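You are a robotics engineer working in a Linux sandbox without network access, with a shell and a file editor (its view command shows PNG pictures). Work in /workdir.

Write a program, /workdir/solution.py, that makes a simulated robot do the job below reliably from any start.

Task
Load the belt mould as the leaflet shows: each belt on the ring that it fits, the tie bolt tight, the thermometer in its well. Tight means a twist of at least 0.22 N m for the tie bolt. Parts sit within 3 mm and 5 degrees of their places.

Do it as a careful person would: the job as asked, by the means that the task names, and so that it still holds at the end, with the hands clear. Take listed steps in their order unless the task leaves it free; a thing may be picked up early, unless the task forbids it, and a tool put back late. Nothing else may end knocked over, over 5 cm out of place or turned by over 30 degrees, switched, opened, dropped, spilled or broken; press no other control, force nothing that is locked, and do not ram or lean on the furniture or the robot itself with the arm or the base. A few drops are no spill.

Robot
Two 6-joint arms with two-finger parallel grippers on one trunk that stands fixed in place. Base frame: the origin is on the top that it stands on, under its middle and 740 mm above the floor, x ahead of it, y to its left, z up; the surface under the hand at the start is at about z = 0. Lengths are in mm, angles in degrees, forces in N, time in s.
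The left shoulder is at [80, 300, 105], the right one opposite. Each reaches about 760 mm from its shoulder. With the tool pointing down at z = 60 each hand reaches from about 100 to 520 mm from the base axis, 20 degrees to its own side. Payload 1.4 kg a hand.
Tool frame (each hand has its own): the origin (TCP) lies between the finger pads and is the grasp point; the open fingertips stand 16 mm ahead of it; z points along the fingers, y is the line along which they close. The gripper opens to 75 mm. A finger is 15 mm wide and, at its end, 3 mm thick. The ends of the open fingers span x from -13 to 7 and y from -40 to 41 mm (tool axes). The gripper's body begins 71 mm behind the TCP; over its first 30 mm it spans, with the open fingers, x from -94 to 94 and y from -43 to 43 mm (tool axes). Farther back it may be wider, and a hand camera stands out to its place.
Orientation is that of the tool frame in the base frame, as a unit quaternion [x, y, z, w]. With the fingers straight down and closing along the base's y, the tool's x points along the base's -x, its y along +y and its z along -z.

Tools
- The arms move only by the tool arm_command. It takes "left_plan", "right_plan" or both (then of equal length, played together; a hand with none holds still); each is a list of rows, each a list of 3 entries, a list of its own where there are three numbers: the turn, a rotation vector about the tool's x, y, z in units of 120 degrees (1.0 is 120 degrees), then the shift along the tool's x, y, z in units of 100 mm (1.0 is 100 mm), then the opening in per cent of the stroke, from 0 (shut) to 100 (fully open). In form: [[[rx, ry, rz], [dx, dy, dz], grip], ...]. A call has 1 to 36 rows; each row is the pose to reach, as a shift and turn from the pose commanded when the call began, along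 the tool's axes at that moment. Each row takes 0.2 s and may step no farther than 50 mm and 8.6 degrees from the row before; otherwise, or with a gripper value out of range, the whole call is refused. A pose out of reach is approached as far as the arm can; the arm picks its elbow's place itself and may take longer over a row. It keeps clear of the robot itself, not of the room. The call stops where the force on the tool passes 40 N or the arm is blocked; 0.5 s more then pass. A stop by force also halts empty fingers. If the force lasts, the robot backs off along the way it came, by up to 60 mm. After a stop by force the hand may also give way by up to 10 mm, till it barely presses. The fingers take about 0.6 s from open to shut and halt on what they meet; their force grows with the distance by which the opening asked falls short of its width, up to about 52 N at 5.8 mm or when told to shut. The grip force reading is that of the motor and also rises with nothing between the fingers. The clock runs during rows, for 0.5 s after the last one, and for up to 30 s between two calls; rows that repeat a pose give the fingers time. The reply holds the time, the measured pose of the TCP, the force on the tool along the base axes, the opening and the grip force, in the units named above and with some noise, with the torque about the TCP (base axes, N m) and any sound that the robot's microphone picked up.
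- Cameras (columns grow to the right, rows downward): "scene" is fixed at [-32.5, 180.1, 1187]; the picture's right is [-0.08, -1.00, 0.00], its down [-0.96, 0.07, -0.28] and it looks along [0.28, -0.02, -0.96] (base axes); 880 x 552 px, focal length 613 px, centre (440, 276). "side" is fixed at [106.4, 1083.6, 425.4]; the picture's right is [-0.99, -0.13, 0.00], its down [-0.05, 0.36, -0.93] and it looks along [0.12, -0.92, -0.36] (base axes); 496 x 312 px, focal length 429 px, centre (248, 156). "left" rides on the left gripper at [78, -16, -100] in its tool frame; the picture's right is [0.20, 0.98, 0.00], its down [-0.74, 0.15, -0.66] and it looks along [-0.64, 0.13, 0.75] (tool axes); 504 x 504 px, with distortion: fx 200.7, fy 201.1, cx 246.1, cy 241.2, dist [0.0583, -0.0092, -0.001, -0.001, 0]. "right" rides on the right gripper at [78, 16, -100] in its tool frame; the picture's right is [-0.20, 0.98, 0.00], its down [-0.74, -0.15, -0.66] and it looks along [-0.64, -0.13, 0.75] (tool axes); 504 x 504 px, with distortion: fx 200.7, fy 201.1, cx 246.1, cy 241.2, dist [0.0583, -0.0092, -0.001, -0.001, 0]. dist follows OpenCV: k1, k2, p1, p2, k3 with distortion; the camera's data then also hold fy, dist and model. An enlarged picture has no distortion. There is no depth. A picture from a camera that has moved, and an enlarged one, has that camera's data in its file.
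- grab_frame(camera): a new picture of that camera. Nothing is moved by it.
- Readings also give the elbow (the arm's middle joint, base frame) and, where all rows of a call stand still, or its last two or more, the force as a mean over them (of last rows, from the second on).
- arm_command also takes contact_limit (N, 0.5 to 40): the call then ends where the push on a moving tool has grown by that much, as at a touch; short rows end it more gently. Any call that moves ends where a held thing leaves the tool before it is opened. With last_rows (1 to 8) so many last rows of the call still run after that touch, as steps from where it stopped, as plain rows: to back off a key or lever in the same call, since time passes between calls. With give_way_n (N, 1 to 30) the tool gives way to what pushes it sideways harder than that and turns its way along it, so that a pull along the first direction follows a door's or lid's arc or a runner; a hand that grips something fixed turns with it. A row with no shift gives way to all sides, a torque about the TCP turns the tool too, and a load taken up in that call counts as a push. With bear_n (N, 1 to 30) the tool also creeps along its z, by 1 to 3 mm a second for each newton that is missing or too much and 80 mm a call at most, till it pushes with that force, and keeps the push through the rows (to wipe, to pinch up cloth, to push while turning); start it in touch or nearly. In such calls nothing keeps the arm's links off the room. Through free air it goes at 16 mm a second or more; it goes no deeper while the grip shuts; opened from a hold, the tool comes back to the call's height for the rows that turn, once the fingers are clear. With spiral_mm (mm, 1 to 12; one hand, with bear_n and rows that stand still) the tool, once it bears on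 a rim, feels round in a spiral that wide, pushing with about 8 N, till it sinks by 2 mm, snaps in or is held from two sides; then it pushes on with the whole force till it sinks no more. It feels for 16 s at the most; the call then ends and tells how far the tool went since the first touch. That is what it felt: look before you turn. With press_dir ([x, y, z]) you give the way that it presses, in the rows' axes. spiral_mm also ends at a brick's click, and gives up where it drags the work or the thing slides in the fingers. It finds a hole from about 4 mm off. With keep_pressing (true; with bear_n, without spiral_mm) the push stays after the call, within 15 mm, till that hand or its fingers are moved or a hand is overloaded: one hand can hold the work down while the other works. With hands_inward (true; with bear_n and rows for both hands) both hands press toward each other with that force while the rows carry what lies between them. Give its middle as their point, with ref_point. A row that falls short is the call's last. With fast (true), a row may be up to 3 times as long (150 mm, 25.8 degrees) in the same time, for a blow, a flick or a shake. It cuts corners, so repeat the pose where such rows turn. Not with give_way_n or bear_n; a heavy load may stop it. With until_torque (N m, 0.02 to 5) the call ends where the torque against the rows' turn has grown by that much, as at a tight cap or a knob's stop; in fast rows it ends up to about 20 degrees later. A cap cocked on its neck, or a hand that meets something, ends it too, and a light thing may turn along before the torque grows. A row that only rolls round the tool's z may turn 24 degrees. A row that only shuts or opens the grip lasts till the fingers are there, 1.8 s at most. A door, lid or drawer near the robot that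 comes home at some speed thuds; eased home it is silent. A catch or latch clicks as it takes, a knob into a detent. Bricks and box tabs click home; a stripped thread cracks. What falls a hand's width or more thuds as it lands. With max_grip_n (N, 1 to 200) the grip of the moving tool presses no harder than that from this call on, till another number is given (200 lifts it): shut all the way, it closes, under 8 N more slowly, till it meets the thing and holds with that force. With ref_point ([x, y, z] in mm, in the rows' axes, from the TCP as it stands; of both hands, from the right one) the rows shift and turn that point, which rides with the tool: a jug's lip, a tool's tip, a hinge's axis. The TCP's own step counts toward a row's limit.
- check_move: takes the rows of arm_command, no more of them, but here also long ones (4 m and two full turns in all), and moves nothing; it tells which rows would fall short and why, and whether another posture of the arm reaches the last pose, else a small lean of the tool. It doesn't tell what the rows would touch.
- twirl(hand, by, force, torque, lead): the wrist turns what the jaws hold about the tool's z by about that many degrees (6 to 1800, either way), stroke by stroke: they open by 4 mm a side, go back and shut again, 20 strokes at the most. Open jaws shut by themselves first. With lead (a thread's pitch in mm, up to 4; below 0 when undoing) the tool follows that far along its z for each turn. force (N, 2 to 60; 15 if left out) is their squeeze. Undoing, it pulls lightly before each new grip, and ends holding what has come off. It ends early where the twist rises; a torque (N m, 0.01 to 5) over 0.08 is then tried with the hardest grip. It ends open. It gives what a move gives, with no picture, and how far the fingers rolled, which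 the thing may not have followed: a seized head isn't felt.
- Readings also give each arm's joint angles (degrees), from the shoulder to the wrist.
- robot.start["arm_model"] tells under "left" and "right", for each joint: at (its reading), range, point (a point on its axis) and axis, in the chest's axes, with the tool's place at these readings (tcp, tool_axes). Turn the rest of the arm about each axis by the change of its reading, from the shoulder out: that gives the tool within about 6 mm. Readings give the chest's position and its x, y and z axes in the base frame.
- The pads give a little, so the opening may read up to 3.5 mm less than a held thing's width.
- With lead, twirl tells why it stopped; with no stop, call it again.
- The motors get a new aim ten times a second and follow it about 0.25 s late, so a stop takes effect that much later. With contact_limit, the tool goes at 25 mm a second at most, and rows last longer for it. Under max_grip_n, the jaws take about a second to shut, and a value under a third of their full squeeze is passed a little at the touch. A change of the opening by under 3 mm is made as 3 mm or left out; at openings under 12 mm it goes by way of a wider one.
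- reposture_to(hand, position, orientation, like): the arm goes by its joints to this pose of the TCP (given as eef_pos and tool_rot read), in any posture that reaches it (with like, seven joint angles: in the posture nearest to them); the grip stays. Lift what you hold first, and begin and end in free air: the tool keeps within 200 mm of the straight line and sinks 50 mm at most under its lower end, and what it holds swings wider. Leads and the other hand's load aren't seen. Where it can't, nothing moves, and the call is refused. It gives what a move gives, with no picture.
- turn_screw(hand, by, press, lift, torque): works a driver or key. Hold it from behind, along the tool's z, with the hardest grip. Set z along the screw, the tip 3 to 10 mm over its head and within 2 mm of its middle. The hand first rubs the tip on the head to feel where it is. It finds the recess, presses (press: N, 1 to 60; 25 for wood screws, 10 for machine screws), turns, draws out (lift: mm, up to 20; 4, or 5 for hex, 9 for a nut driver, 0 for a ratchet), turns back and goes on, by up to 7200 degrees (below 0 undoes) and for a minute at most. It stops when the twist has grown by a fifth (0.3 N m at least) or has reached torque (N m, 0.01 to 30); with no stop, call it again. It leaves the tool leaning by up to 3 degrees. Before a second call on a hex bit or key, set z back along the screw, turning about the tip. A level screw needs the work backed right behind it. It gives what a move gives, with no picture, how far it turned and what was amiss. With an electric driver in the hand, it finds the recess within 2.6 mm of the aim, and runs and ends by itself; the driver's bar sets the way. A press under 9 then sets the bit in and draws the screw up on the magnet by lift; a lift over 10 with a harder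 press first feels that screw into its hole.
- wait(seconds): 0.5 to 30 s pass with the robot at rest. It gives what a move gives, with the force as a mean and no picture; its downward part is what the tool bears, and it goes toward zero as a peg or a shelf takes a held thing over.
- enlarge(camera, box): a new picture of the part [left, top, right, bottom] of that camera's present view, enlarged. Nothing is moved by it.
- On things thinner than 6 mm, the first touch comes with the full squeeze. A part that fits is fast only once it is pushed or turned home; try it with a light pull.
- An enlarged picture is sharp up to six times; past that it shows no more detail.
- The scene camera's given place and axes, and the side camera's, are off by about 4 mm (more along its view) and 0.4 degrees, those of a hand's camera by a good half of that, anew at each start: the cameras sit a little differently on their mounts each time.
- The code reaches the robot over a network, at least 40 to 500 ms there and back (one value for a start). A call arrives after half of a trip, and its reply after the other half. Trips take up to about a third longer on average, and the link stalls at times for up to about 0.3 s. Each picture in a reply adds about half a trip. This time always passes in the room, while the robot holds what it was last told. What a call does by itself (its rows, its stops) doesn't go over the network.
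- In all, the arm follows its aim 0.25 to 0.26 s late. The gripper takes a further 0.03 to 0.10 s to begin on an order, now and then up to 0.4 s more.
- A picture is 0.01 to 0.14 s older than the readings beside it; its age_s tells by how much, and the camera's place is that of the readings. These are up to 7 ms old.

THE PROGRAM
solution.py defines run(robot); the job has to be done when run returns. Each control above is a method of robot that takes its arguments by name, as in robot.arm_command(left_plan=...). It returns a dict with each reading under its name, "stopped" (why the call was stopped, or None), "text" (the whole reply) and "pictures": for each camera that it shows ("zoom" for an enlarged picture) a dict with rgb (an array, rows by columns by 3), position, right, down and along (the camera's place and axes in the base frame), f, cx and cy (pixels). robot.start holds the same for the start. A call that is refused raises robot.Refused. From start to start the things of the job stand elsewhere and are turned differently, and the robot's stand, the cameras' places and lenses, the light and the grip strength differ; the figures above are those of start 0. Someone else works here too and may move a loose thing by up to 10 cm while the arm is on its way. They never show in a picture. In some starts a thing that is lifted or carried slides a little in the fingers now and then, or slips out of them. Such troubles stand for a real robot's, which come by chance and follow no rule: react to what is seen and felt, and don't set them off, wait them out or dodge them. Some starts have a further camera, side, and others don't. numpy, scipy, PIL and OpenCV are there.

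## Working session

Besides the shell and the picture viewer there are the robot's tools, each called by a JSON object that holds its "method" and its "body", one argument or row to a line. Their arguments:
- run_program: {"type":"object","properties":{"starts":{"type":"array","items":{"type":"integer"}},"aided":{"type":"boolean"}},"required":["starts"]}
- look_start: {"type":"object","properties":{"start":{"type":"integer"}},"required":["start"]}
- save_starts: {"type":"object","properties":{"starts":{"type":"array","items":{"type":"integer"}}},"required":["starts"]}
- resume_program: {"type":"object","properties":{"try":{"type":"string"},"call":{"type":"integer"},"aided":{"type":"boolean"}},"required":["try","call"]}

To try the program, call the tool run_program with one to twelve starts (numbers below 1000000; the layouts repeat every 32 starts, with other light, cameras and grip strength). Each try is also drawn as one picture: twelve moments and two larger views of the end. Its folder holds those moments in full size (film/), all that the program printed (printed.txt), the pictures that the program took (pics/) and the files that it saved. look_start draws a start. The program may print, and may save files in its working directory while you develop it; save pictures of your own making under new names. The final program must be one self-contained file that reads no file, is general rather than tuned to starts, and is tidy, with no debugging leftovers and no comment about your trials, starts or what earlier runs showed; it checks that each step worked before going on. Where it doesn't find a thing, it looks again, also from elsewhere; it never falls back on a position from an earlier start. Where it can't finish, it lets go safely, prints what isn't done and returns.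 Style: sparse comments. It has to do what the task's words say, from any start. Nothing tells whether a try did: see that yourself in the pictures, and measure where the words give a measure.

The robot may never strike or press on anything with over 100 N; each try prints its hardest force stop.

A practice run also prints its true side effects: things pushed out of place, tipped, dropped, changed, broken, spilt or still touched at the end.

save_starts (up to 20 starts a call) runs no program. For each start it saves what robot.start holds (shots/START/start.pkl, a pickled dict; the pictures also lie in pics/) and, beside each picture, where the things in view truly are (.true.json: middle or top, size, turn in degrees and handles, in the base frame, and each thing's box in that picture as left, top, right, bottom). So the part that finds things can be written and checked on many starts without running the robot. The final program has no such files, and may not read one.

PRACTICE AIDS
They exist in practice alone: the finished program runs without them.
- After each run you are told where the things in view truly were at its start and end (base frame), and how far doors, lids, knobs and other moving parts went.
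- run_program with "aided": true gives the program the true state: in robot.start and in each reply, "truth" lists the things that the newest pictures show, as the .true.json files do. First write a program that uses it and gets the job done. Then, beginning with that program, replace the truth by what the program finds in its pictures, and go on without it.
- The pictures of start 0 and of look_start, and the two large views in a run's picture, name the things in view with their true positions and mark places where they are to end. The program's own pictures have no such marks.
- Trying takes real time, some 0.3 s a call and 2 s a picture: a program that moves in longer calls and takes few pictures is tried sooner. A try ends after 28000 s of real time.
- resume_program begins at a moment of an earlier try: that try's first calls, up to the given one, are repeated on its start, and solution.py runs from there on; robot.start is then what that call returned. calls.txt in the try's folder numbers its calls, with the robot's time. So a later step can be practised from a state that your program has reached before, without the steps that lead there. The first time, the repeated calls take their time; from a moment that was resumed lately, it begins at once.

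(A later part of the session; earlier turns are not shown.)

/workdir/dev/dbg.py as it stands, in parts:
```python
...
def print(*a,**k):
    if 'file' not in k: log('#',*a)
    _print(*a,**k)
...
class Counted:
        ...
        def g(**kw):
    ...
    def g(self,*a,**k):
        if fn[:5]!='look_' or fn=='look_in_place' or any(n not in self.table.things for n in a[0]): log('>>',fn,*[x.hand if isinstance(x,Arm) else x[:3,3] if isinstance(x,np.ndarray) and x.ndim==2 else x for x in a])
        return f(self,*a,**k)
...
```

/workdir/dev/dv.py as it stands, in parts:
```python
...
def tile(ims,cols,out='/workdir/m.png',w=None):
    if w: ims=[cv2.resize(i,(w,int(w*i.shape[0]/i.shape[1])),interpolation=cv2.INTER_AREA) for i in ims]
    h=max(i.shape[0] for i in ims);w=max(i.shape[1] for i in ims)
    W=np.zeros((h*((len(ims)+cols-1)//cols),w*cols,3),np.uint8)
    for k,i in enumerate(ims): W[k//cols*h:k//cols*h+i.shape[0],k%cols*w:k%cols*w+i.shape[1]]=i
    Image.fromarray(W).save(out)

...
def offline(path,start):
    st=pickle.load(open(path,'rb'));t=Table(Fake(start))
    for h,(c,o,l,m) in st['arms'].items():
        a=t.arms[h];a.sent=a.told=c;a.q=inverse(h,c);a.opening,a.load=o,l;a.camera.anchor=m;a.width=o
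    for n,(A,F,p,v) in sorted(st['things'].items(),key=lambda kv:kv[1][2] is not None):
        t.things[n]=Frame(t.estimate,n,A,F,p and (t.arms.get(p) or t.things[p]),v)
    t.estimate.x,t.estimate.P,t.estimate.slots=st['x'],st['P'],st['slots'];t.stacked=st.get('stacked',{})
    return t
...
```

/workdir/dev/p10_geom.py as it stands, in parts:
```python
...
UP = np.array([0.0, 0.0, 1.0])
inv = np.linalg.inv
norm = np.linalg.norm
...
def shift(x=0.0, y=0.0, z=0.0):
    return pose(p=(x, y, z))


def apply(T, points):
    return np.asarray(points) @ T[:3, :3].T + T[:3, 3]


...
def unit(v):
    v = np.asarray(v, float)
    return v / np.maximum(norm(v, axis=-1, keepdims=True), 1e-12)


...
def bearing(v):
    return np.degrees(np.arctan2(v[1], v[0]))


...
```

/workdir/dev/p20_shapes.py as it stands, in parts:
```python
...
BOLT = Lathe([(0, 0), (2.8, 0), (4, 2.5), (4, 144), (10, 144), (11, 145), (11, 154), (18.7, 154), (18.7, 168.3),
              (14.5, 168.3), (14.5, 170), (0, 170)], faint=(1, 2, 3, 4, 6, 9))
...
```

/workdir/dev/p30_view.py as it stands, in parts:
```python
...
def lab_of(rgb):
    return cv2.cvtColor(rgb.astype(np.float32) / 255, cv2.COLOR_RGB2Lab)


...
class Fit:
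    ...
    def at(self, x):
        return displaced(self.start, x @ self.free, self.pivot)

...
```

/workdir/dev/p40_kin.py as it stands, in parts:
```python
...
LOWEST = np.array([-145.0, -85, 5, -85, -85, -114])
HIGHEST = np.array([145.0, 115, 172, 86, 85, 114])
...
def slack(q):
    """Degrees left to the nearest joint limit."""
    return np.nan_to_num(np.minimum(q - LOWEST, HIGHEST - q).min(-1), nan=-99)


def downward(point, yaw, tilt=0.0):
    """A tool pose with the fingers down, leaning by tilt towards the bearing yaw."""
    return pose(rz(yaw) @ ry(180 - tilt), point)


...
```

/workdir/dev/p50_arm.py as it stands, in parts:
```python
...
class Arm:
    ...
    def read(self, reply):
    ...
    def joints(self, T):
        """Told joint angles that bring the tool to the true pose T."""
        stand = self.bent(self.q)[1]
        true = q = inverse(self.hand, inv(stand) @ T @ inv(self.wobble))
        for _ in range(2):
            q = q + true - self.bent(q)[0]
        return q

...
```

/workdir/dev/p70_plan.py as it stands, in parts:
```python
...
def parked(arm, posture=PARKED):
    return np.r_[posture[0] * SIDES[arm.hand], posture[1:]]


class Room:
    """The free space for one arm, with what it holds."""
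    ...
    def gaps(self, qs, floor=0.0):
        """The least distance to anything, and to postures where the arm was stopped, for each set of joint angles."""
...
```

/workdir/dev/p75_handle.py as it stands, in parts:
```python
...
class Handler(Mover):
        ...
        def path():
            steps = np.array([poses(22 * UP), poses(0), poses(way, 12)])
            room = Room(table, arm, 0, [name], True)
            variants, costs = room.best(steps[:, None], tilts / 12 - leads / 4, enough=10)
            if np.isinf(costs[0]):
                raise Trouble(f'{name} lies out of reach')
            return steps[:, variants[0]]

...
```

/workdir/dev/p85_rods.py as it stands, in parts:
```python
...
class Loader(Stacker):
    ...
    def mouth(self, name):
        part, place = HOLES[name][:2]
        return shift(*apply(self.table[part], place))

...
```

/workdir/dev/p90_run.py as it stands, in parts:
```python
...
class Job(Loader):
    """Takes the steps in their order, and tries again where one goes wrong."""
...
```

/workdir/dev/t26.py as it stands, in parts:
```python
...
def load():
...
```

View /workdir/m.png

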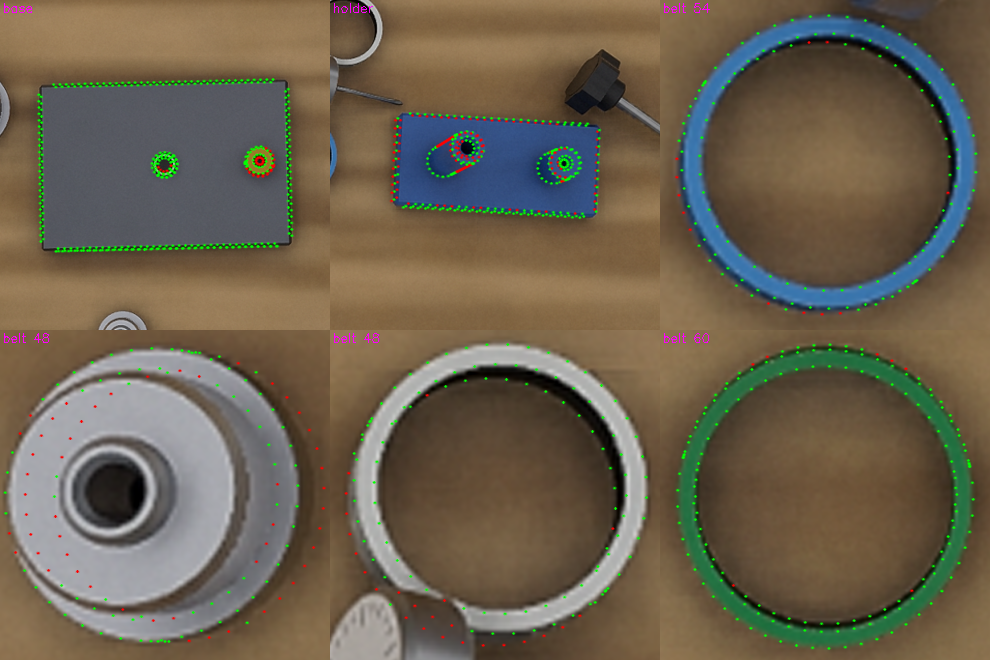

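```bash
cd /workdir && cat > dev/t92.py <<'E'
exec(open('/workdir/dev/dv.py').read())
seen={}
for d in sorted(glob.glob('/workdir/runs/*_start*'))+sorted(glob.glob('/workdir/shots/*')):
    s=int(d.split('start')[-1].split('/')[-1])
    if s not in seen and os.path.exists(d+'/pics/000_scene.png') and os.path.exists(d+'/pics/000_left.png'): seen[s]=d
rows=[]
for s,d in sorted(seen.items()):
    r=[s]
    for c in ('scene','left','right'):
        im=np.array(Image.open(f'{d}/pics/000_{c}.png').convert('RGB'));h,w=im.shape[:2]
        im=im[h//8:h*5//8,w//6:w*5//6] if c=='scene' else im[h//4:h*3//5,w//5:w*4//5]
        m=np.median(im.reshape(-1,3),0);l=lab_of(m[None,None])[0,0];r+=[*m,l[0],np.hypot(*l[1:]),np.degrees(np.arctan2(l[2],l[1]))]
    rows.append(r)
rows=np.array(rows);print(len(rows));np.set_printoptions(precision=0)
for p in (0,3,10,50,90,97,100): print(p,np.percentile(rows[:,1:],p,axis=0).round().astype(int))
print(rows[np.argsort(rows[:,5])[:8]].round().astype(int));print(rows[np.argsort(rows[:,5])[-4:]].round().astype(int))
o=np.argsort(rows[:,5]);tile([np.array(Image.open(f'{seen[int(rows[i,0])]}/pics/000_scene.png').convert('RGB')) for i in list(o[:6])+list(o[[20,40,60,-10,-2,-1]])],4,w=300)
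E
python dev/t92.py
```

```text
112
0 [ 73  86  71  35   8  67  79  95  76  39  10  56 117  97  73  42  12  65]
3 [135 114  81  49  20  69  93 112  86  46  12  60 129 109  81  47  17  67]
10 [158 127  90  56  23  71 152 125  89  54  19  68 149 120  89  52  21  69]
50 [178 143 103  61  27  74 182 147 105  63  28  75 180 145 105  63  28  73]
90 [198 158 117  68  32  80 204 165 120  70  33  83 213 165 120  71  33  78]
97 [209 169 121  72  34  87 218 176 131  75  35 146 220 178 131  75  36  83]
100 [231 179 131  76  39 150 247 191 147  79  47 161 242 192 147  81  37  88]
[[ 43  73  86  76  35   8 150 167 133  94  58  27  74 164 132 100  57  23  71]
 [197 118 112  96  47  10  93 190 154 106  66  31  77 169 134  97  58  26  72]
 [221 147 127  98  54  19  81 150 125  88  54  24  79 159 133  98  57  23  78]
 [215 122  97  71  43  20  71 200 161 117  69  30  74 178 141 108  61  25  68]
 [ 11 164 144 112  61  20  83 174 146 108  62  25  78 177 149 114  63  23  77]
 [180 136 128  93  53  21  98 210 175 122  73  33  80 225 179 128  76  34  73]
 [ 62 135 110  81  48  21  74 194 159 119  68  27  74 218 179 139  75  27  72]
 [ 55 177 151 119  64  21  77 186 155 114  66  27  78 167 136 102  59  24  73]]
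[[ 78 192 150  99  65  34  74  98 118  97  47  15 142 159 133 104  57  20  74]
 [129 215 171 118  73  35  75 192 152 105  65  32  74 192 153 112  66  29  72]
 [  0 203 157 105  68  35  73 197 153  98  66  36  75 214 165 110  71  37  72]
 [ 75 231 179 120  76  39  73 182 139  91  61  34  72 181 135  91  60  33  68]]
```

View /workdir/m.png

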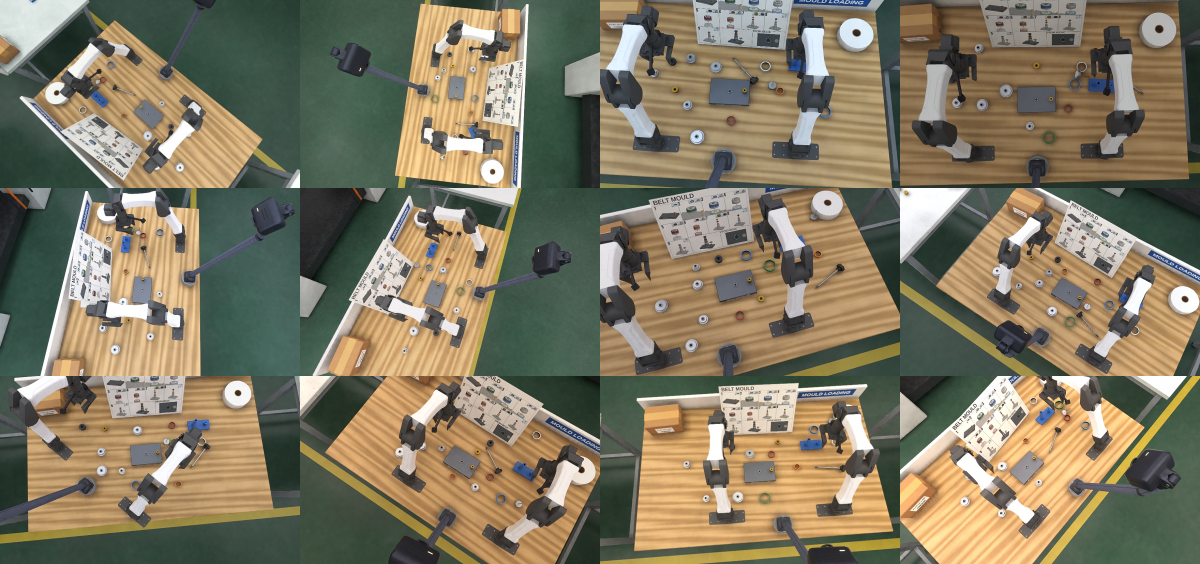

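```bash
cd /workdir && n=$(grep -n '>> insert bolt' runs/045_start210/log.txt | head -1 | cut -d: -f1); c=$(sed -n ${n}p runs/045_start210/log.txt | awk '{print substr($2,2)}'); ./lg 045_start210 'see .* (ring|belt|cover|collar|group|base|fingers|holder).* OK|checkpoint' $c | cut -c1-140 | head -130
```

```text
c272 collar left seated True [0.2 0.1 0.]
c272 >> insert bolt
c272 plan bolt 0.1s direct [1.1 0.] stations 0
c272 pick bolt right axis [-1 0 -0.1] at [117.8 0 20.5]
c276 settle right 1 err [-1.3 -1.6 -1.6] 0.3 q [66 9 144 -27 -31 112.] F [-1.1, -2.4, -0.9] w 19.8 dr [0 -0 0 0.1 0 0.]
c277 see right bolt OK sup 0.74 sh 0.84 moved [0.3 -1.6 -1.6] 2.6
c278 settle right 3 err [0.5 -0.3 -0.2] 0.1 q [64 16 139 -29 -31 108.] F [-0.6, -0.9, -0.1] w 19.8 dr [0 -0 0 0 0 -0.]
c279 see right bolt OK sup 0.78 sh 0.66 moved [-0.4 -0.2 -0.6] 0.2
c280 settle right 4 err [-0.6 -0.7 0.4] 0.1 q [62 20 136 -31 -30 108.] F [0.5, -0.4, 0.1] w 19.8 dr [0 -0 0 0 0 -0.]
c281 grip (0,) {'max_grip_n': 35} 0.3 0.1
c282 grip (20,) {} 20.5 0.1
c282 # the grip on bolt failed
c282 >> recover the grip on bolt failed 1
c283 settle right 6 err [0.3 -1.2 -2.6] 0.1 q [62 15 135 -24 -30 107.] F [-0.1, -0.5, -0.8] w 20.5 dr [-0 0 0.1 -0.1 0.1 -0.1]
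c283 >> insert bolt
c283 plan bolt 1.1s direct [1.1 0.] stations 107
c283 pick bolt left axis [-1 0 0.1] at [118.2 0 -0.4]
c287 settle left 1 err [-0.1 0.5 -1.] 0.2 q [-37 16 98 61 -8 32.] F [-0.5, -0.2, 0.0] w 20.1 dr [0 0 0 0 -0.1 0.1]
c288 see left bolt no sup 0.09 sh 0.84 moved [0.8 0.2 0.3] 0.1
c288 see left bolt OK sup 0.74 sh 0.82 moved [14.9 12.9 2.2] 10.2
c289 settle left 3 err [-0.1 0.6 -1.] 0.4 q [-32 17 102 54 -9 27.] F [-1.6, 1.7, -0.8] w 20.1 dr [0 0.1 -0 0.1 -0 -0.]
c290 see left bolt OK sup 0.84 sh 0.65 moved [0.3 0.2 -1.6] 0.7
c291 settle left 4 err [0.1 0.9 0.6] 0.2 q [-32 18 105 49 -9 27.] F [-2.3, 1.3, -0.3] w 20.1 dr [0 0.1 -0 0.1 -0 -0.]
c292 grip (0,) {'max_grip_n': 35} 6.6 35.2
c294 see left bolt OK sup 0.82 sh 0.44 moved [-0.5 0.3 -0.1] 0.8
c294 >> set_down left [101.3 82.3 3.4]
c296 settle left 1 err [-0.9 1.1 -1.6] 0.3 q [-50 1 120 54 4 -46.] F [-0.4, 0.9, -1.3] w 6.6 dr [-0 0.1 0.2 -0.1 0 0.]
c297 see left bolt OK sup 0.80 sh 0.43 moved [-0 0.1 -0.1] 0.4
c298 settle left 5 err [0.8 0.1 3.2] 0.1 q [-50 3 123 49 4 -46.] F [-0.8, 0.5, 1.1] w 6.6 dr [-0 0.1 0.2 -0.1 0 0.]
c299 settle left 1 err [1.5 -0.1 4.2] 0.3 q [-50 3 123 49 4 -46.] F [0.4, -0.6, 3.4] w 6.6 dr [-0 0.1 0.2 -0.1 0 0.]
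c300 settle left 1 err [1.8 -0.2 5.2] 0.6 q [-50 3 124 49 4 -46.] F [-1.7, 0.9, 1.7] w 6.6 dr [-0 0.1 0.2 -0.1 0 0.]
c301 settle left 1 err [2.2 -0.8 6.2] 0.6 q [-50 3 123 49 4 -46.] F [0.0, -0.7, 4.8] w 6.6 dr [-0 0.1 0.2 -0.1 0 0.]
c302 settle left 1 err [2.6 -0.9 7.1] 1.0 q [-50 2 124 48 4 -46.] F [0.5, -1.5, 5.4] w 6.6 dr [-0 0.1 0.2 -0.1 0 0.]
c303 grip (20,) {} 19.8 0.0
c304 settle left 5 err [1.1 -0.4 0.5] 0.4 q [-50 0 117 58 4 -46.] F [-0.9, -0.8, 0.0] w 19.8 dr [0 0.1 0.1 -0.2 -0 0.3]
c305 see left bolt OK sup 0.80 sh 0.76 moved [0.8 -0.3 2.] 3.6
c305 pick bolt right axis [-1 0 0.1] at [118.2 0 -0.4]
c308 settle right 1 err [-0.2 -1.2 -0.2] 0.4 q [67 31 75 71 -11 68.] F [0.0, 0.3, 0.0] w 20.5 dr [-0 -0 0 0.1 0 -0.1]
c309 see right bolt OK sup 0.73 sh 0.87 moved [0.3 0.2 -0.1] 0.5
c310 settle right 3 err [0.3 -0.2 1.4] 0.4 q [66 31 80 64 -11 68.] F [-0.3, -2.1, -0.3] w 20.5 dr [-0 -0.1 0 0.1 0 0.]
c311 see right bolt OK sup 0.85 sh 0.67 moved [0.2 -0 -0.3] 0.1
c312 settle right 4 err [-0.1 0 0.2] 0.2 q [67 32 84 60 -11 67.] F [-0.6, -0.5, -0.8] w 20.5 dr [-0 -0.1 0 0.1 0 0.]
c313 grip (0,) {'max_grip_n': 35} 6.3 49.1
c315 see right bolt OK sup 0.79 sh 0.45 moved [-0.3 0.2 -0.1] 0.6
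c317 settle right 1 err [-0.1 -0.3 -13.7] 1.8 q [76 32 71 -16 4 2.] F [0.3, -1.1, 0.9] w 6.3 dr [0 0.1 0.8 0.5 -0.2 -0.1]
c318 see right bolt OK sup 0.66 sh 0.45 moved [-0.1 0 0.1] 0.5
c321 see side belt 36 no sup 0.18 sh 0.53 moved [-0.1 -0.1 -0.] 0.0
c321 see side cover no sup 0.16 sh 0.57 moved [0.3 -0.4 -0.3] 0.0
c321 see side collar no sup 0.19 sh 1.00 moved [0.4 -0.5 -0.4] 0.0
c321 see side bolt OK sup 0.81 sh 0.70 moved [3.3 -0.3 -1.4] 0.3
c322 bolt seen True [1.7 -2.4 20.4] lean 1.6 unsure 1.71
c323 settle right 3 err [0.2 0.5 -3.] 0.7 q [76 32 76 -22 4 3.] F [0.2, -1.0, -0.8] w 6.3 dr [0 0.2 0.7 1 0 -0.1]
c324 settle right 1 err [0.6 0.1 -2.2] 0.4 q [76 32 76 -22 4 3.] F [-0.9, -1.1, -1.1] w 6.3 dr [0 0.3 0.7 1.1 -0.1 -0.1]
c327 see side belt 36 no sup 0.15 sh 0.53 moved [-0.1 -0.1 -0.] 0.0
c327 see side cover no sup 0.16 sh 0.57 moved [0.1 -0.1 -0.1] 0.0
c327 see side collar no sup 0.19 sh 1.00 moved [0.1 -0.3 -0.3] 0.0
c327 see side bolt OK sup 0.76 sh 0.90 moved [0.2 0.3 -0.4] 0.1
c328 bolt seen True [0.9 -0.3 6.6] lean 0.4 unsure 1.67
c329 settle right 1 err [-0.9 0.8 -1.] 0.3 q [76 32 76 -23 4 3.] F [-0.8, -3.7, -2.7] w 6.3 dr [0 0.4 0.6 1 0.1 -0.1]
c330 settle right 1 err [1.3 -0.4 -2.] 0.5 q [76 32 76 -22 4 3.] F [-2.1, -4.3, -3.8] w 6.3 dr [-0 0.4 0.6 1.2 0 -0.1]
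c331 settle right 1 err [-0 0.6 0.3] 0.3 q [76 32 76 -23 4 3.] F [-0.2, 0.6, -0.4] w 6.3 dr [-0 0.4 0.6 0.9 -0 -0.2]
c332 settle right 1 err [0.5 0.3 -0.3] 0.2 q [76 32 76 -22 4 3.] F [0.8, 6.3, -0.1] w 6.3 dr [-0 0.4 0.5 1 -0.1 -0.2]
c335 see side belt 36 no sup 0.18 sh 0.53 moved [-0.1 -0.1 0.] 0.0
c335 see side cover no sup 0.15 sh 0.57 moved [0.1 -0.2 -0.2] 0.0
c335 see side collar no sup 0.20 sh 1.00 moved [0.1 -0.3 -0.3] 0.0
c335 see side bolt OK sup 0.57 sh 0.92 moved [-1 -0.8 -0.5] 0.5
c336 bolt seen True [-1.3 -1.5 7.7] lean 0.6 unsure 1.63
c337 settle right 1 err [0.9 -0.6 0.3] 0.1 q [76 32 76 -23 4 3.] F [-0.6, -3.8, -2.6] w 6.3 dr [-0.1 0.4 0.6 1 -0.1 -0.1]
c340 see side belt 36 no sup 0.15 sh 0.53 moved [-0.1 -0.1 0.] 0.0
c340 see side cover no sup 0.18 sh 0.57 moved [-0 -0.2 -0.1] 0.0
c340 see side collar no sup 0.19 sh 1.00 moved [0 -0.2 -0.2] 0.0
c340 see side bolt OK sup 0.68 sh 0.89 moved [0.1 0.2 0.3] 0.1
c341 bolt seen True [1.1 -0.4 8.6] lean 0.0 unsure 1.62
c342 settle right 1 err [-0.4 0 3.1] 0.1 q [76 32 76 -23 4 3.] F [0.3, 1.6, -0.1] w 6.3 dr [-0 0.3 0.4 1.2 -0.1 -0.1]
c343 settle right 1 err [-1.1 0.6 0.4] 0.3 q [76 32 76 -23 4 3.] F [-1.1, -2.8, -2.2] w 6.3 dr [-0 0.3 0.4 1.3 0 -0.1]
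c346 see side belt 36 no sup 0.14 sh 0.55 moved [-0 0.1 0.] 0.0
c346 see side cover no sup 0.20 sh 0.57 moved [-0.1 -0.3 -0.1] 0.0
c346 see side collar no sup 0.20 sh 1.00 moved [0.1 -0.1 -0.2] 0.0
c346 see side bolt OK sup 0.71 sh 0.90 moved [0.2 0.2 0.1] 0.0
c347 bolt seen True [-0.8 0.6 7.4] lean 0.0 unsure 1.60
c348 settle right 1 err [-0.3 -0.5 -0.5] 0.1 q [76 32 76 -24 4 3.] F [0.2, 0.1, -1.3] w 6.3 dr [-0 0.3 0.5 1.1 0.1 -0.1]
c351 see side belt 36 no sup 0.15 sh 0.53 moved [-0 -0 0.] 0.0
c351 see side cover no sup 0.16 sh 0.57 moved [-0.1 -0.1 -0.1] 0.0
c351 see side collar no sup 0.19 sh 1.00 moved [-0 -0.2 -0.1] 0.0
c351 see side bolt OK sup 0.60 sh 0.97 moved [0.2 0.2 -0.1] 0.0
c352 bolt seen True [-0.1 -0.3 7.5] lean 0.1 unsure 1.59
c353 settle right 1 err [0.9 -0.5 -1.2] 0.1 q [76 32 76 -23 4 3.] F [0.3, -0.4, -1.3] w 6.3 dr [-0.1 0.3 0.6 0.9 0.2 -0.1]
c354 settle right 1 err [-1.2 0.2 -1.9] 0.4 q [76 32 76 -23 4 3.] F [-1.7, -5.8, -2.5] w 6.3 dr [0 0.2 0.6 1.1 -0 -0.]
c355 settle right 1 err [0.4 0.6 1.2] 0.0 q [76 33 75 -23 4 3.] F [0.6, 0.4, -0.3] w 6.3 dr [0 0.3 0.5 1.2 -0 -0.1]
c356 settle right 1 err [0.5 0.7 -0.6] 0.1 q [76 33 76 -23 4 3.] F [-0.3, 0.0, -0.9] w 6.3 dr [-0 0.4 0.4 1.2 -0.1 -0.1]
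c356 # bolt does not come over its hole
c356 >> recover bolt does not come over its hole 2
c357 grip (0,) {} 6.3 48.9
c358 settle right 5 err [0 0.4 -1.6] 0.1 q [76 32 70 -17 4 3.] F [1.0, 1.9, 0.4] w 6.3 dr [-0 0.4 0.4 1 -0 -0.1]
c358 >> insert bolt
c360 settle right 1 err [1.6 -0.6 -3.4] 0.5 q [75 32 71 -17 4 3.] F [-1.9, -5.7, -4.3] w 6.3 dr [-0.1 0.4 0.6 1.1 0 -0.1]
c361 see right bolt OK sup 0.65 sh 0.45 moved [-0.2 0.2 0.4] 0.7
c364 see side belt 36 no sup 0.18 sh 0.53 moved [-0.1 -0.1 0.] 0.0
c364 see side cover no sup 0.16 sh 0.57 moved [0 -0.2 -0.1] 0.0
c364 see side collar no sup 0.19 sh 1.00 moved [-0 -0.2 -0.2] 0.0
c364 see side bolt OK sup 0.76 sh 0.66 moved [0.3 -0.1 0.2] 0.8
c365 bolt seen True [1.9 -2 32.1] lean 0.8 unsure 1.63
c366 settle right 4 err [-1.2 -0.7 -0.5] 0.3 q [76 32 77 -24 4 3.] F [-0.2, -1.6, -2.3] w 6.3 dr [-0 0.2 0.7 1.2 -0.2 -0.2]
c367 settle right 1 err [0.2 -0.1 2.] 0.4 q [76 32 76 -24 4 3.] F [-0.2, 1.9, 0.6] w 6.3 dr [-0 0.2 0.7 0.9 -0 -0.2]
c368 settle right 1 err [0.5 0.4 -1.8] 0.1 q [76 32 77 -24 4 3.] F [-0.6, -1.1, -1.1] w 6.3 dr [-0 0.2 0.7 0.7 -0 -0.2]
c369 settle right 1 err [-0.6 0.8 -1.2] 0.5 q [76 32 76 -23 4 3.] F [0.5, 0.3, -1.3] w 6.3 dr [-0 0.3 0.6 1.1 0.1 -0.1]
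c370 settle right 1 err [0.7 0.6 0.1] 0.3 q [76 32 76 -23 4 3.] F [-0.2, -0.4, -0.7] w 6.3 dr [-0 0.3 0.5 1.1 -0.1 -0.2]
c373 see side belt 36 no sup 0.15 sh 0.53 moved [-0.1 -0 0.] 0.0
c373 see side cover no sup 0.16 sh 0.57 moved [-0 -0.2 -0.1] 0.0
c373 see side collar no sup 0.20 sh 1.00 moved [-0 -0.1 -0.2] 0.0
c373 see side bolt OK sup 0.64 sh 0.91 moved [0 0.1 -0.7] 0.2
c374 bolt seen True [1.1 0.3 8.] lean 0.2 unsure 1.59
c375 settle right 1 err [1.3 -1 -1.2] 0.3 q [75 32 77 -24 4 3.] F [-1.1, -2.0, -1.3] w 6.3 dr [-0 0.3 0.6 1.2 -0.1 -0.1]
c376 settle right 1 err [-1.1 0.1 -3.3] 0.2 q [76 32 77 -24 4 3.] F [-0.2, -1.2, -1.7] w 6.3 dr [-0 0.3 0.8 0.8 -0 -0.1]
c377 settle right 1 err [-0.1 -0.5 -1.5] 0.5 q [76 32 76 -23 4 3.] F [0.0, -1.0, -2.0] w 6.3 dr [-0 0.3 0.8 1.1 -0.1 -0.1]
c380 see side belt 36 no sup 0.15 sh 0.53 moved [-0.1 -0.1 0.] 0.0
c380 see side cover no sup 0.24 sh 0.57 moved [0.1 -0.2 -0.3] 0.0
c380 see side collar no sup 0.20 sh 1.00 moved [0.1 -0.2 -0.3] 0.0
c380 see side bolt OK sup 0.67 sh 0.94 moved [0.7 0.6 -0.] 0.1
c381 bolt seen True [0.4 -0.5 7.9] lean 0.5 unsure 1.57
c382 settle right 1 err [0.5 1.1 2.5] 0.5 q [76 32 76 -24 4 3.] F [1.0, 4.3, 0.6] w 6.3 dr [-0 0.4 0.5 1 0.1 -0.1]
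c383 settle right 1 err [0.3 1.3 -2.5] 0.4 q [76 32 77 -24 4 3.] F [0.6, 0.9, 0.6] w 6.3 dr [-0 0.5 0.4 1.3 0.1 -0.2]
c384 settle right 1 err [1.1 0.3 -1.] 0.2 q [76 32 77 -24 4 3.] F [0.3, -0.2, -0.1] w 6.3 dr [-0.1 0.5 0.4 1.3 0.1 -0.1]
c387 see side belt 36 no sup 0.15 sh 0.53 moved [-0.1 -0.1 0.] 0.0
c387 see side cover no sup 0.18 sh 0.57 moved [0.1 -0.1 -0.2] 0.0
c387 see side collar no sup 0.20 sh 1.00 moved [-0.1 -0.1 -0.1] 0.0
c387 see side bolt OK sup 0.64 sh 0.85 moved [-0.9 -0.7 -0.3] 0.0
c388 bolt seen True [-0.3 -1.1 7.] lean 0.2 unsure 1.55
c389 settle right 1 err [0.5 -0.5 1.3] 0.1 q [76 32 76 -24 4 3.] F [1.8, 3.8, 0.7] w 6.3 dr [-0.1 0.5 0.4 1.3 0.1 -0.1]
c390 settle right 1 err [0.6 -0.2 0.8] 0.1 q [76 32 76 -24 4 3.] F [-0.3, -0.2, -1.4] w 6.3 dr [-0.1 0.5 0.4 1.2 0.1 -0.1]
```

```bash
cd /workdir && grep -n "^3[12][0-9]\b" runs/045_start210/calls.txt | cut -c1-120 | sed -n 7,16p; ls runs/045_start210/pics | grep png | sed -n '150,175p' | tr '\n' ' '; ls runs/045_start210/v3[12]* runs/045_start210/ck*; python - <<'E'
from PIL import Image
im=Image.open('/workdir/runs/045_start210/film.png');print(im.size);im.thumbnail((1400,1400));im.save('/workdir/m.png')
E
```

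```text
316:316 923.2 s arm_command
317:317 927.1 s arm_command
318:318 927.3 s enlarge
319:319 927.8 s enlarge
320:320 928.1 s enlarge
321:321 928.4 s enlarge
322:322 929.0 s enlarge
323:323 933.4 s arm_command
324:324 937.3 s arm_command
325:325 937.5 s enlarge
443_zoom.png 444_zoom.png 446_zoom.png 447_zoom.png 448_zoom.png 449_zoom.png 457_zoom.png 465_zoom.png 468_zoom.png 470_zoom.png 475_zoom.png 479_zoom.png 480_zoom.png 481_zoom.png 482_zoom.png 483_zoom.png 487_zoom.png 488_zoom.png 489_zoom.png 490_zoom.png 492_zoom.png 493_zoom.png 494_zoom.png 495_zoom.png 497_zoom.png 498_zoom.png runs/045_start210/ck_107.pkl
runs/045_start210/ck_124.pkl
runs/045_start210/ck_143.pkl
runs/045_start210/ck_161.pkl
runs/045_start210/ck_178.pkl
runs/045_start210/ck_195.pkl
runs/045_start210/ck_215.pkl
runs/045_start210/ck_232.pkl
runs/045_start210/ck_252.pkl
runs/045_start210/ck_272.pkl
runs/045_start210/ck_283.pkl
runs/045_start210/ck_358.pkl
runs/045_start210/ck_414.pkl
runs/045_start210/ck_465.pkl
runs/045_start210/ck_513.pkl
runs/045_start210/ck_53.pkl
runs/045_start210/ck_571.pkl
runs/045_start210/ck_628.pkl
runs/045_start210/ck_676.pkl
runs/045_start210/ck_726.pkl
runs/045_start210/ck_73.pkl
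runs/045_start210/ck_90.pkl
runs/045_start210/v311.jpg
runs/045_start210/v315.jpg
runs/045_start210/v318.jpg
runs/045_start210/v321.jpg
runs/045_start210/v327.jpg
(1280, 1000)
```

View /workdir/m.png

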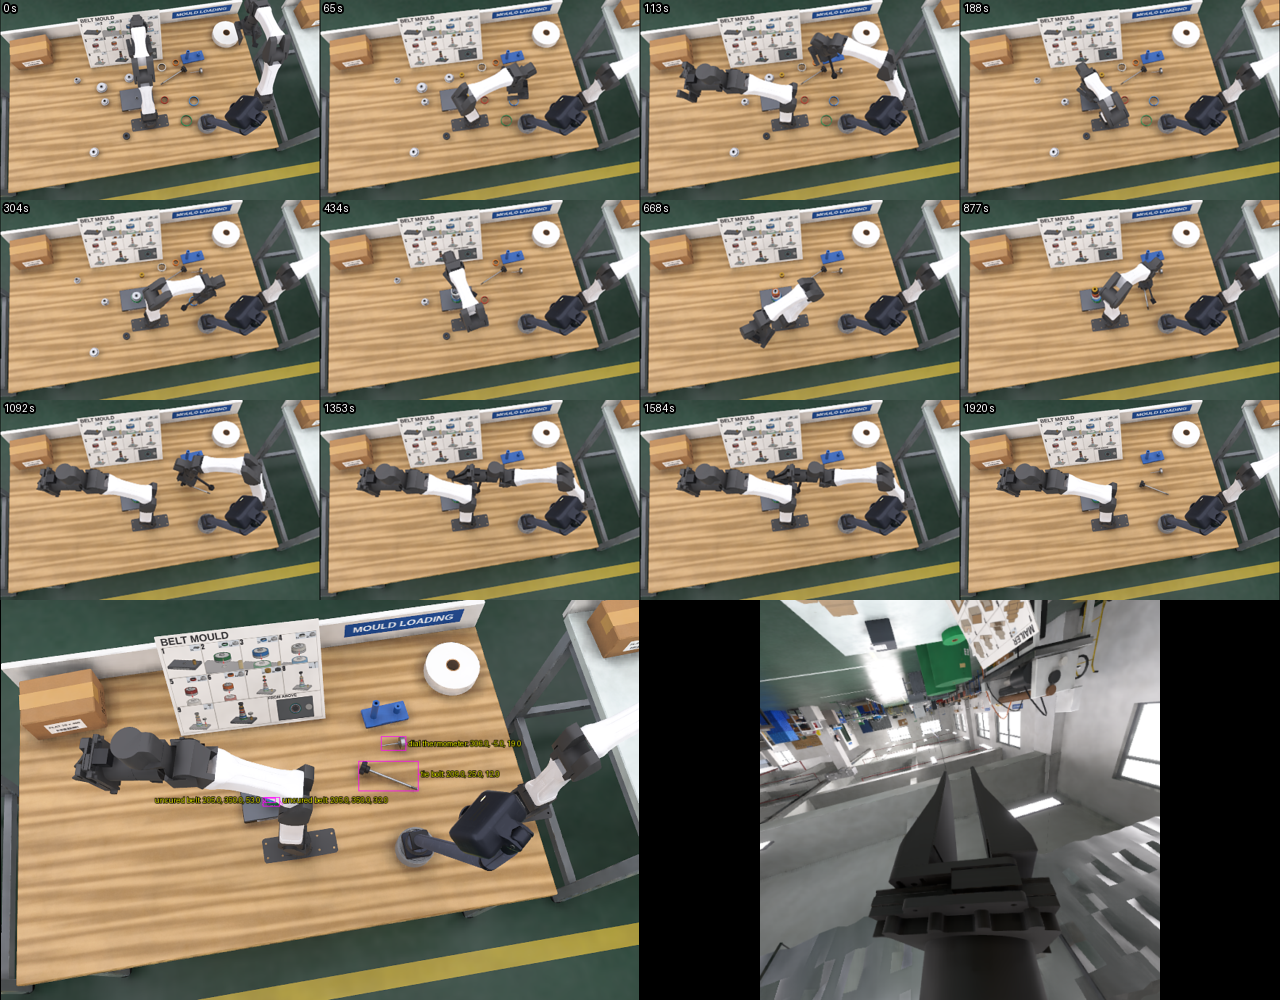

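```bash
cd /workdir && python - <<'E'
import glob,json,os
fs=sorted(glob.glob('runs/045_start210/pics/*.json'))
for f in fs[118:140]:
    d=json.load(open(f));print(os.path.basename(f),[round(x) for x in d['position']],round(d['f']),end='; ')
E
./vv 045_start210 440 3 318 321 327; ./lg 045_start210 'checkpoint' 317 | head -24 | cut -c1-120
```

```text
386_zoom.json [152, 574, 404] 217; 387_zoom.json [174, 249, 199] 217; 388_zoom.json [-646, 1709, 542] 1938; 389_zoom.json [-314, 316, 1440] 2804; 392_zoom.json [152, 574, 404] 217; 393_zoom.json [173, 249, 198] 217; 394_zoom.json [-646, 1709, 542] 1933; 395_zoom.json [-314, 316, 1440] 2804; 397_zoom.json [152, 574, 404] 217; 398_zoom.json [173, 249, 197] 217; 399_zoom.json [-646, 1709, 542] 1933; 400_zoom.json [-314, 316, 1440] 2809; 410_zoom.json [175, 247, 222] 274; 411_zoom.json [152, 575, 404] 217; 412_zoom.json [175, 248, 222] 217; 413_zoom.json [-646, 1709, 542] 1938; 414_zoom.json [-314, 316, 1440] 2772; 420_zoom.json [152, 575, 405] 217; 421_zoom.json [174, 250, 198] 217; 422_zoom.json [-646, 1709, 542] 1938; 423_zoom.json [-314, 316, 1440] 2804; 428_zoom.json [152, 575, 405] 217; c317 settle right 1 err [-0.1 -0.3 -13.7] 1.8 q [76 32 71 -16 4 2.] F [0.3, -1.1, 0.9] w 6.3 dr [0 0.1 0.8 0.5 -0.2 -0.1
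c318 see right bolt OK sup 0.66 sh 0.45 moved [-0.1 0 0.1] 0.5
c321 see side ring 36 OK sup 0.67 sh 0.24 moved [-1.1 -1.4 1.3] 0.1
c321 see side belt 36 no sup 0.18 sh 0.53 moved [-0.1 -0.1 -0.] 0.0
c321 see side cover no sup 0.16 sh 0.57 moved [0.3 -0.4 -0.3] 0.0
c321 see side collar no sup 0.19 sh 1.00 moved [0.4 -0.5 -0.4] 0.0
c321 see side bolt OK sup 0.81 sh 0.70 moved [3.3 -0.3 -1.4] 0.3
c322 bolt seen True [1.7 -2.4 20.4] lean 1.6 unsure 1.71
c323 settle right 3 err [0.2 0.5 -3.] 0.7 q [76 32 76 -22 4 3.] F [0.2, -1.0, -0.8] w 6.3 dr [0 0.2 0.7 1 0 -0.1]
c324 settle right 1 err [0.6 0.1 -2.2] 0.4 q [76 32 76 -22 4 3.] F [-0.9, -1.1, -1.1] w 6.3 dr [0 0.3 0.7 1.1 -0.1 -0.1]
c327 see side ring 36 OK sup 0.71 sh 0.24 moved [0.1 -0.2 -0.1] 0.0
c327 see side belt 36 no sup 0.15 sh 0.53 moved [-0.1 -0.1 -0.] 0.0
c327 see side cover no sup 0.16 sh 0.57 moved [0.1 -0.1 -0.1] 0.0
c327 see side collar no sup 0.19 sh 1.00 moved [0.1 -0.3 -0.3] 0.0
c327 see side bolt OK sup 0.76 sh 0.90 moved [0.2 0.3 -0.4] 0.1
c328 bolt seen True [0.9 -0.3 6.6] lean 0.4 unsure 1.67
c329 settle right 1 err [-0.9 0.8 -1.] 0.3 q [76 32 76 -23 4 3.] F [-0.8, -3.7, -2.7] w 6.3 dr [0 0.4 0.6 1 0.1 -0.1]
c330 settle right 1 err [1.3 -0.4 -2.] 0.5 q [76 32 76 -22 4 3.] F [-2.1, -4.3, -3.8] w 6.3 dr [-0 0.4 0.6 1.2 0 -0.1]
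c331 settle right 1 err [-0 0.6 0.3] 0.3 q [76 32 76 -23 4 3.] F [-0.2, 0.6, -0.4] w 6.3 dr [-0 0.4 0.6 0.9 -0 -0.2]
c332 settle right 1 err [0.5 0.3 -0.3] 0.2 q [76 32 76 -22 4 3.] F [0.8, 6.3, -0.1] w 6.3 dr [-0 0.4 0.5 1 -0.1 -0.2]
c335 see side ring 36 OK sup 0.75 sh 0.24 moved [0.1 -0.3 -0.1] 0.0
c335 see side belt 36 no sup 0.18 sh 0.53 moved [-0.1 -0.1 0.] 0.0
c335 see side cover no sup 0.15 sh 0.57 moved [0.1 -0.2 -0.2] 0.0
c335 see side collar no sup 0.20 sh 1.00 moved [0.1 -0.3 -0.3] 0.0
```

View /workdir/m.png

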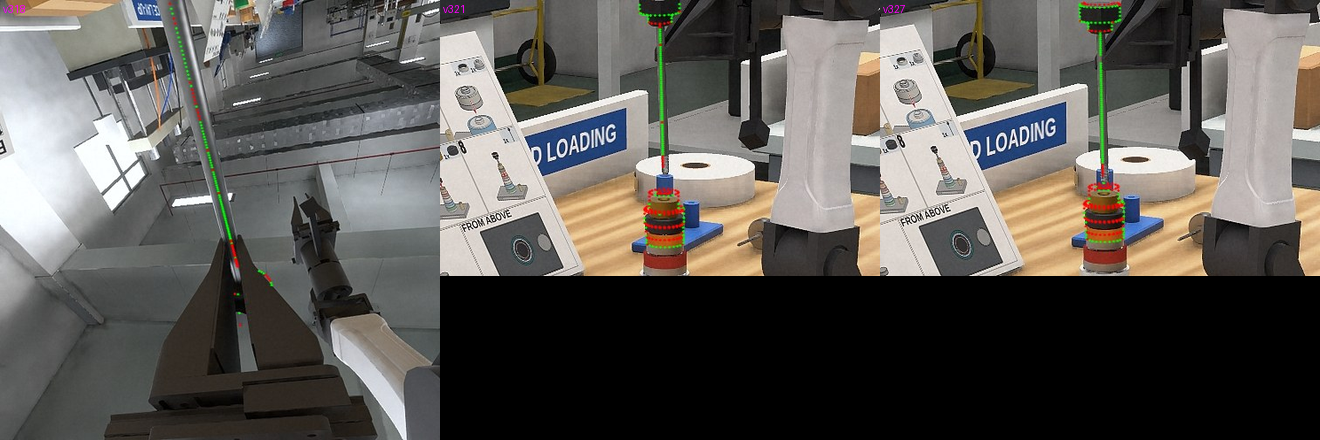

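```bash
cd /workdir && cat > dev/t93.py <<'E'
exec(open('/workdir/dev/dv.py').read())
t=offline('/workdir/runs/045_start210/ck_358.pkl',210);job=Job(t);L,R=job.arms
point=job.mouth('bolt')[:3,3]+BOLT.bound/2*UP;print(point,L.q,R.q);distance=BOLT.bound+130
yaws, tilts, nearer = np.mgrid[-165:181:15, -30:91:6, -1:3].reshape(3, -1)
ahead = bearing(point - L.foot)
poses = np.array([downward(point, ahead + a, tt) @ shift(5, 0, distance * (0.22 * k - 1)) for a, tt, k in zip(yaws, tilts, nearer)])
qs=L.joints(poses);ok=np.flatnonzero(slack(qs)>2);print(len(ok))
for berth in (20,0):
    room=Room(t,L,berth=berth);g=room.gaps(qs[ok],-45);print(berth,(g>20).sum())
    for i,gg in list(zip(ok[g>20],g[g>20]))[::3][:14]: print('  ',yaws[i],tilts[i],nearer[i],qs[i].round(),gg.round(),(poses[i]@L.camera.local)[:3,3].round())
E
python dev/t93.py
```

```text
[213.58 350.52 196.52] [74.97 -3.1  59.89 45.16  0.   -0.33] [ 75.72  31.95  69.05 -17.64   3.78   2.77]
0
20 0
0 0
```

```bash
cd /workdir && cat > dev/t93.py <<'E'
exec(open('/workdir/dev/dv.py').read())
t=offline('/workdir/runs/045_start210/ck_358.pkl',210);job=Job(t);L,R=job.arms
point=job.mouth('bolt')[:3,3]+BOLT.bound/2*UP;print(point,L.q,R.q);distance=BOLT.bound+130
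t0=time.time()
qs=np.random.default_rng(0).uniform(LOWEST+8,HIGHEST-8,(30000,6))
poses=L.at(qs);C=poses@L.camera.local
p=np.einsum('nij,ni->nj',C[:,:3,:3],point-C[:,:3,3]);d=norm(p,axis=1)
print('tool far point in cam',unit(apply(inv(L.camera.local),[-5,0,215])),unit(apply(inv(L.camera.local),[0,0,14])))
ang=np.degrees(np.arccos(unit(p)@unit([0,-0.4,1])))
ok=np.flatnonzero((ang<30)&(d<450));print(len(ok),time.time()-t0)
for berth in (20,):
    room=Room(t,L,berth=berth);g=room.gaps(qs[ok],-45);print(berth,(g>20).sum())
    for i,gg in sorted(zip(ok[g>20],g[g>20]),key=lambda e:d[e[0]])[:20]: print('  ',qs[i].round(),gg.round(),C[i,:3,3].round(),d[i].round(),ang[i].round(),(p[i,:2]/p[i,2]).round(2))
E
python dev/t93.py
```

```text
[213.58 350.52 196.52] [74.97 -3.1  59.89 45.16  0.   -0.33] [ 75.72  31.95  69.05 -17.64   3.78   2.77]
tool far point in cam [-0.   -0.44  0.9 ] [ 0.01 -0.12  0.99]
52 0.04520058631896973
20 0
```

```bash
cd /workdir && cat >> dev/t93.py <<'E'
qs=np.random.default_rng(0).uniform(LOWEST+4,HIGHEST-4,(200000,6))
poses=L.at(qs);C=poses@L.camera.local
p=np.einsum('nij,ni->nj',C[:,:3,:3],point-C[:,:3,3]);d=norm(p,axis=1);xy=p[:,:2]/np.maximum(p[:,2:],1)
ok=np.flatnonzero((np.abs(xy[:,0])<0.9)&(xy[:,1]>-0.9)&(xy[:,1]<0.2)&(d<500));print(len(ok))
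for berth in (20,0):
    room=Room(t,L,berth=berth);g=room.gaps(qs[ok],-45);print(berth,(g>20).sum(),(g>10).sum())
    for i,gg in sorted(zip(ok[g>15],g[g>15]),key=lambda e:d[e[0]])[:12]: print('  ',qs[i].round(),gg.round(),C[i,:3,3].round(),d[i].round(),xy[i].round(2))
print(why(room,parked(L)))
E
python dev/t93.py; for r in runs/*start50 runs/*start82 runs/*start114; do echo $r; grep -A400 '>> insert bolt' $r/log.txt | grep -E 'bolt seen|# |see [a-z]* bolt' | head -12 | cut -c1-100; done 2>/dev/null | tail -30
```

```text
[213.58 350.52 196.52] [74.97 -3.1  59.89 45.16  0.   -0.33] [ 75.72  31.95  69.05 -17.64   3.78   2.77]
tool far point in cam [-0.   -0.44  0.9 ] [ 0.01 -0.12  0.99]
52 0.04245328903198242
20 0
830
20 23 33
   [ 68. -31. 126.  54. -54.  -5.] 21.0 [155. 346. 232.] 69.0 [ 0.04 -0.77]
   [  8. -80. 134.  74.  13.  46.] 18.0 [  6. 375. 187.] 210.0 [-0.07  0.11]
   [ 17. -80. 122.  77.   4. -23.] 30.0 [ 37. 229. 216.] 215.0 [-0.04 -0.33]
   [ 21. -74. 115.  68.   8.  39.] 19.0 [  5. 352. 258.] 217.0 [-0.63 -0.56]
   [-17. -72. 112.  79.  23.  50.] 31.0 [ 13. 413. 278.] 225.0 [-0.34 -0.4 ]
   [ -5. -78. 111.  77.  10.  -7.] 35.0 [  3. 280. 240.] 226.0 [ 0.17 -0.66]
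   [ 22. -76. 129.  76.  28.  29.] 26.0 [-20. 337. 202.] 234.0 [-0.64  0.19]
   [ 16. -78. 109.  79.  -7.  64.] 43.0 [-15. 374. 281.] 245.0 [-0.29 -0.64]
   [ 73. -25. 102.  74. -48. -86.] 18.0 [226. 415. 439.] 251.0 [0.81 0.18]
   [ 49. -63. 112.  73.  -0.  70.] 19.0 [-16. 381. 303.] 255.0 [-0.66  0.02]
   [ 52. -73. 116.  69.   3.  59.] 21.0 [-30. 346. 276.] 257.0 [-0.85 -0.06]
   [  4. -75. 125.  74.  28. 103.] 20.0 [ 17. 434. 340.] 257.0 [-0.14  0.2 ]
0 47 78
   [ 32. -79. 150.  44.  35. -65.] 15.0 [206. 328. 192.] 24.0 [-0.56 -0.54]
   [ 67. -41. 148.  22. -63. -42.] 24.0 [179. 322. 218.] 49.0 [ 0.23 -0.1 ]
   [ 69. -46. 140.  38. -49. -32.] 22.0 [177. 321. 223.] 54.0 [ 0.19 -0.39]
   [ 27. -64. 140.  53.  28. -56.] 15.0 [200. 297. 188.] 56.0 [-0.37 -0.06]
   [ 60. -14. 117.  71. -75.  24.] 23.0 [157. 366. 227.] 66.0 [ 0.31 -0.67]
   [ 66. -21. 130.  51. -65.  14.] 28.0 [150. 372. 182.] 68.0 [-0.84 -0.58]
   [ 78. -29. 144.  50. -66. -16.] 26.0 [148. 330. 202.] 69.0 [-0.45 -0.41]
   [ 68. -31. 126.  54. -54.  -5.] 41.0 [155. 346. 232.] 69.0 [ 0.04 -0.77]
   [ 67. -32. 148.  18. -81.  -7.] 21.0 [156. 348. 155.] 71.0 [-0.58 -0.09]
   [ 63. -21. 117.  74. -53.   8.] 26.0 [140. 343. 250.] 92.0 [ 0.06 -0.44]
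   [ 76. -20. 123.  79. -73.  -6.] 23.0 [142. 342. 293.] 121.0 [ 0.53 -0.23]
   [ 84. -41. 150.  63. -71. -93.] 16.0 [172. 411. 298.] 126.0 [0.43 0.12]
([(25, 'Balls', 7), (72, 'base', 0), (78, 'belt 48', 0)], 50, array([25.]))
runs/030_start50
runs/032_start82
runs/034_start114
1033 c281    see left bolt OK sup 0.74 sh 0.85 moved [-0.8 -0.5 -0.1] 0.4
1040 c283    see left bolt OK sup 0.84 sh 0.67 moved [-0.5 -0.6  0.5] 0.2
1049 c287    see left bolt OK sup 0.84 sh 0.42 moved [ 0.1  0.3 -0. ] 0.2
1060 c290    see left bolt OK sup 0.85 sh 0.44 moved [-0.4  0.1 -0.1] 0.4
1070 c294    see left bolt OK sup 0.72 sh 0.84 moved [-0.7 -3.  -0. ] 1.5
1086 c298    see right bolt OK sup 0.78 sh 0.77 moved [ 0.9 -0.7  0.4] 0.2
1090 c300    see right bolt OK sup 0.86 sh 0.66 moved [-0.5  0.4 -0.9] 0.2
1102 c305    see right bolt OK sup 0.85 sh 0.42 moved [-0.  -0.1  0.1] 0.3
1117 c308    see right bolt OK sup 0.66 sh 0.43 moved [ 0.1  0.2 -0.7] 1.0
1124 c311    see side bolt OK sup 0.70 sh 0.68 moved [-0.1  1.4  1.4] 0.8
1127 c312    see scene bolt OK sup 0.47 sh 0.89 moved [-1.5  1.2 -0.3] 0.8
1127 c312 bolt seen True [ 0.4 -2.5 27.3] lean 1.8 unsure 0.47
```

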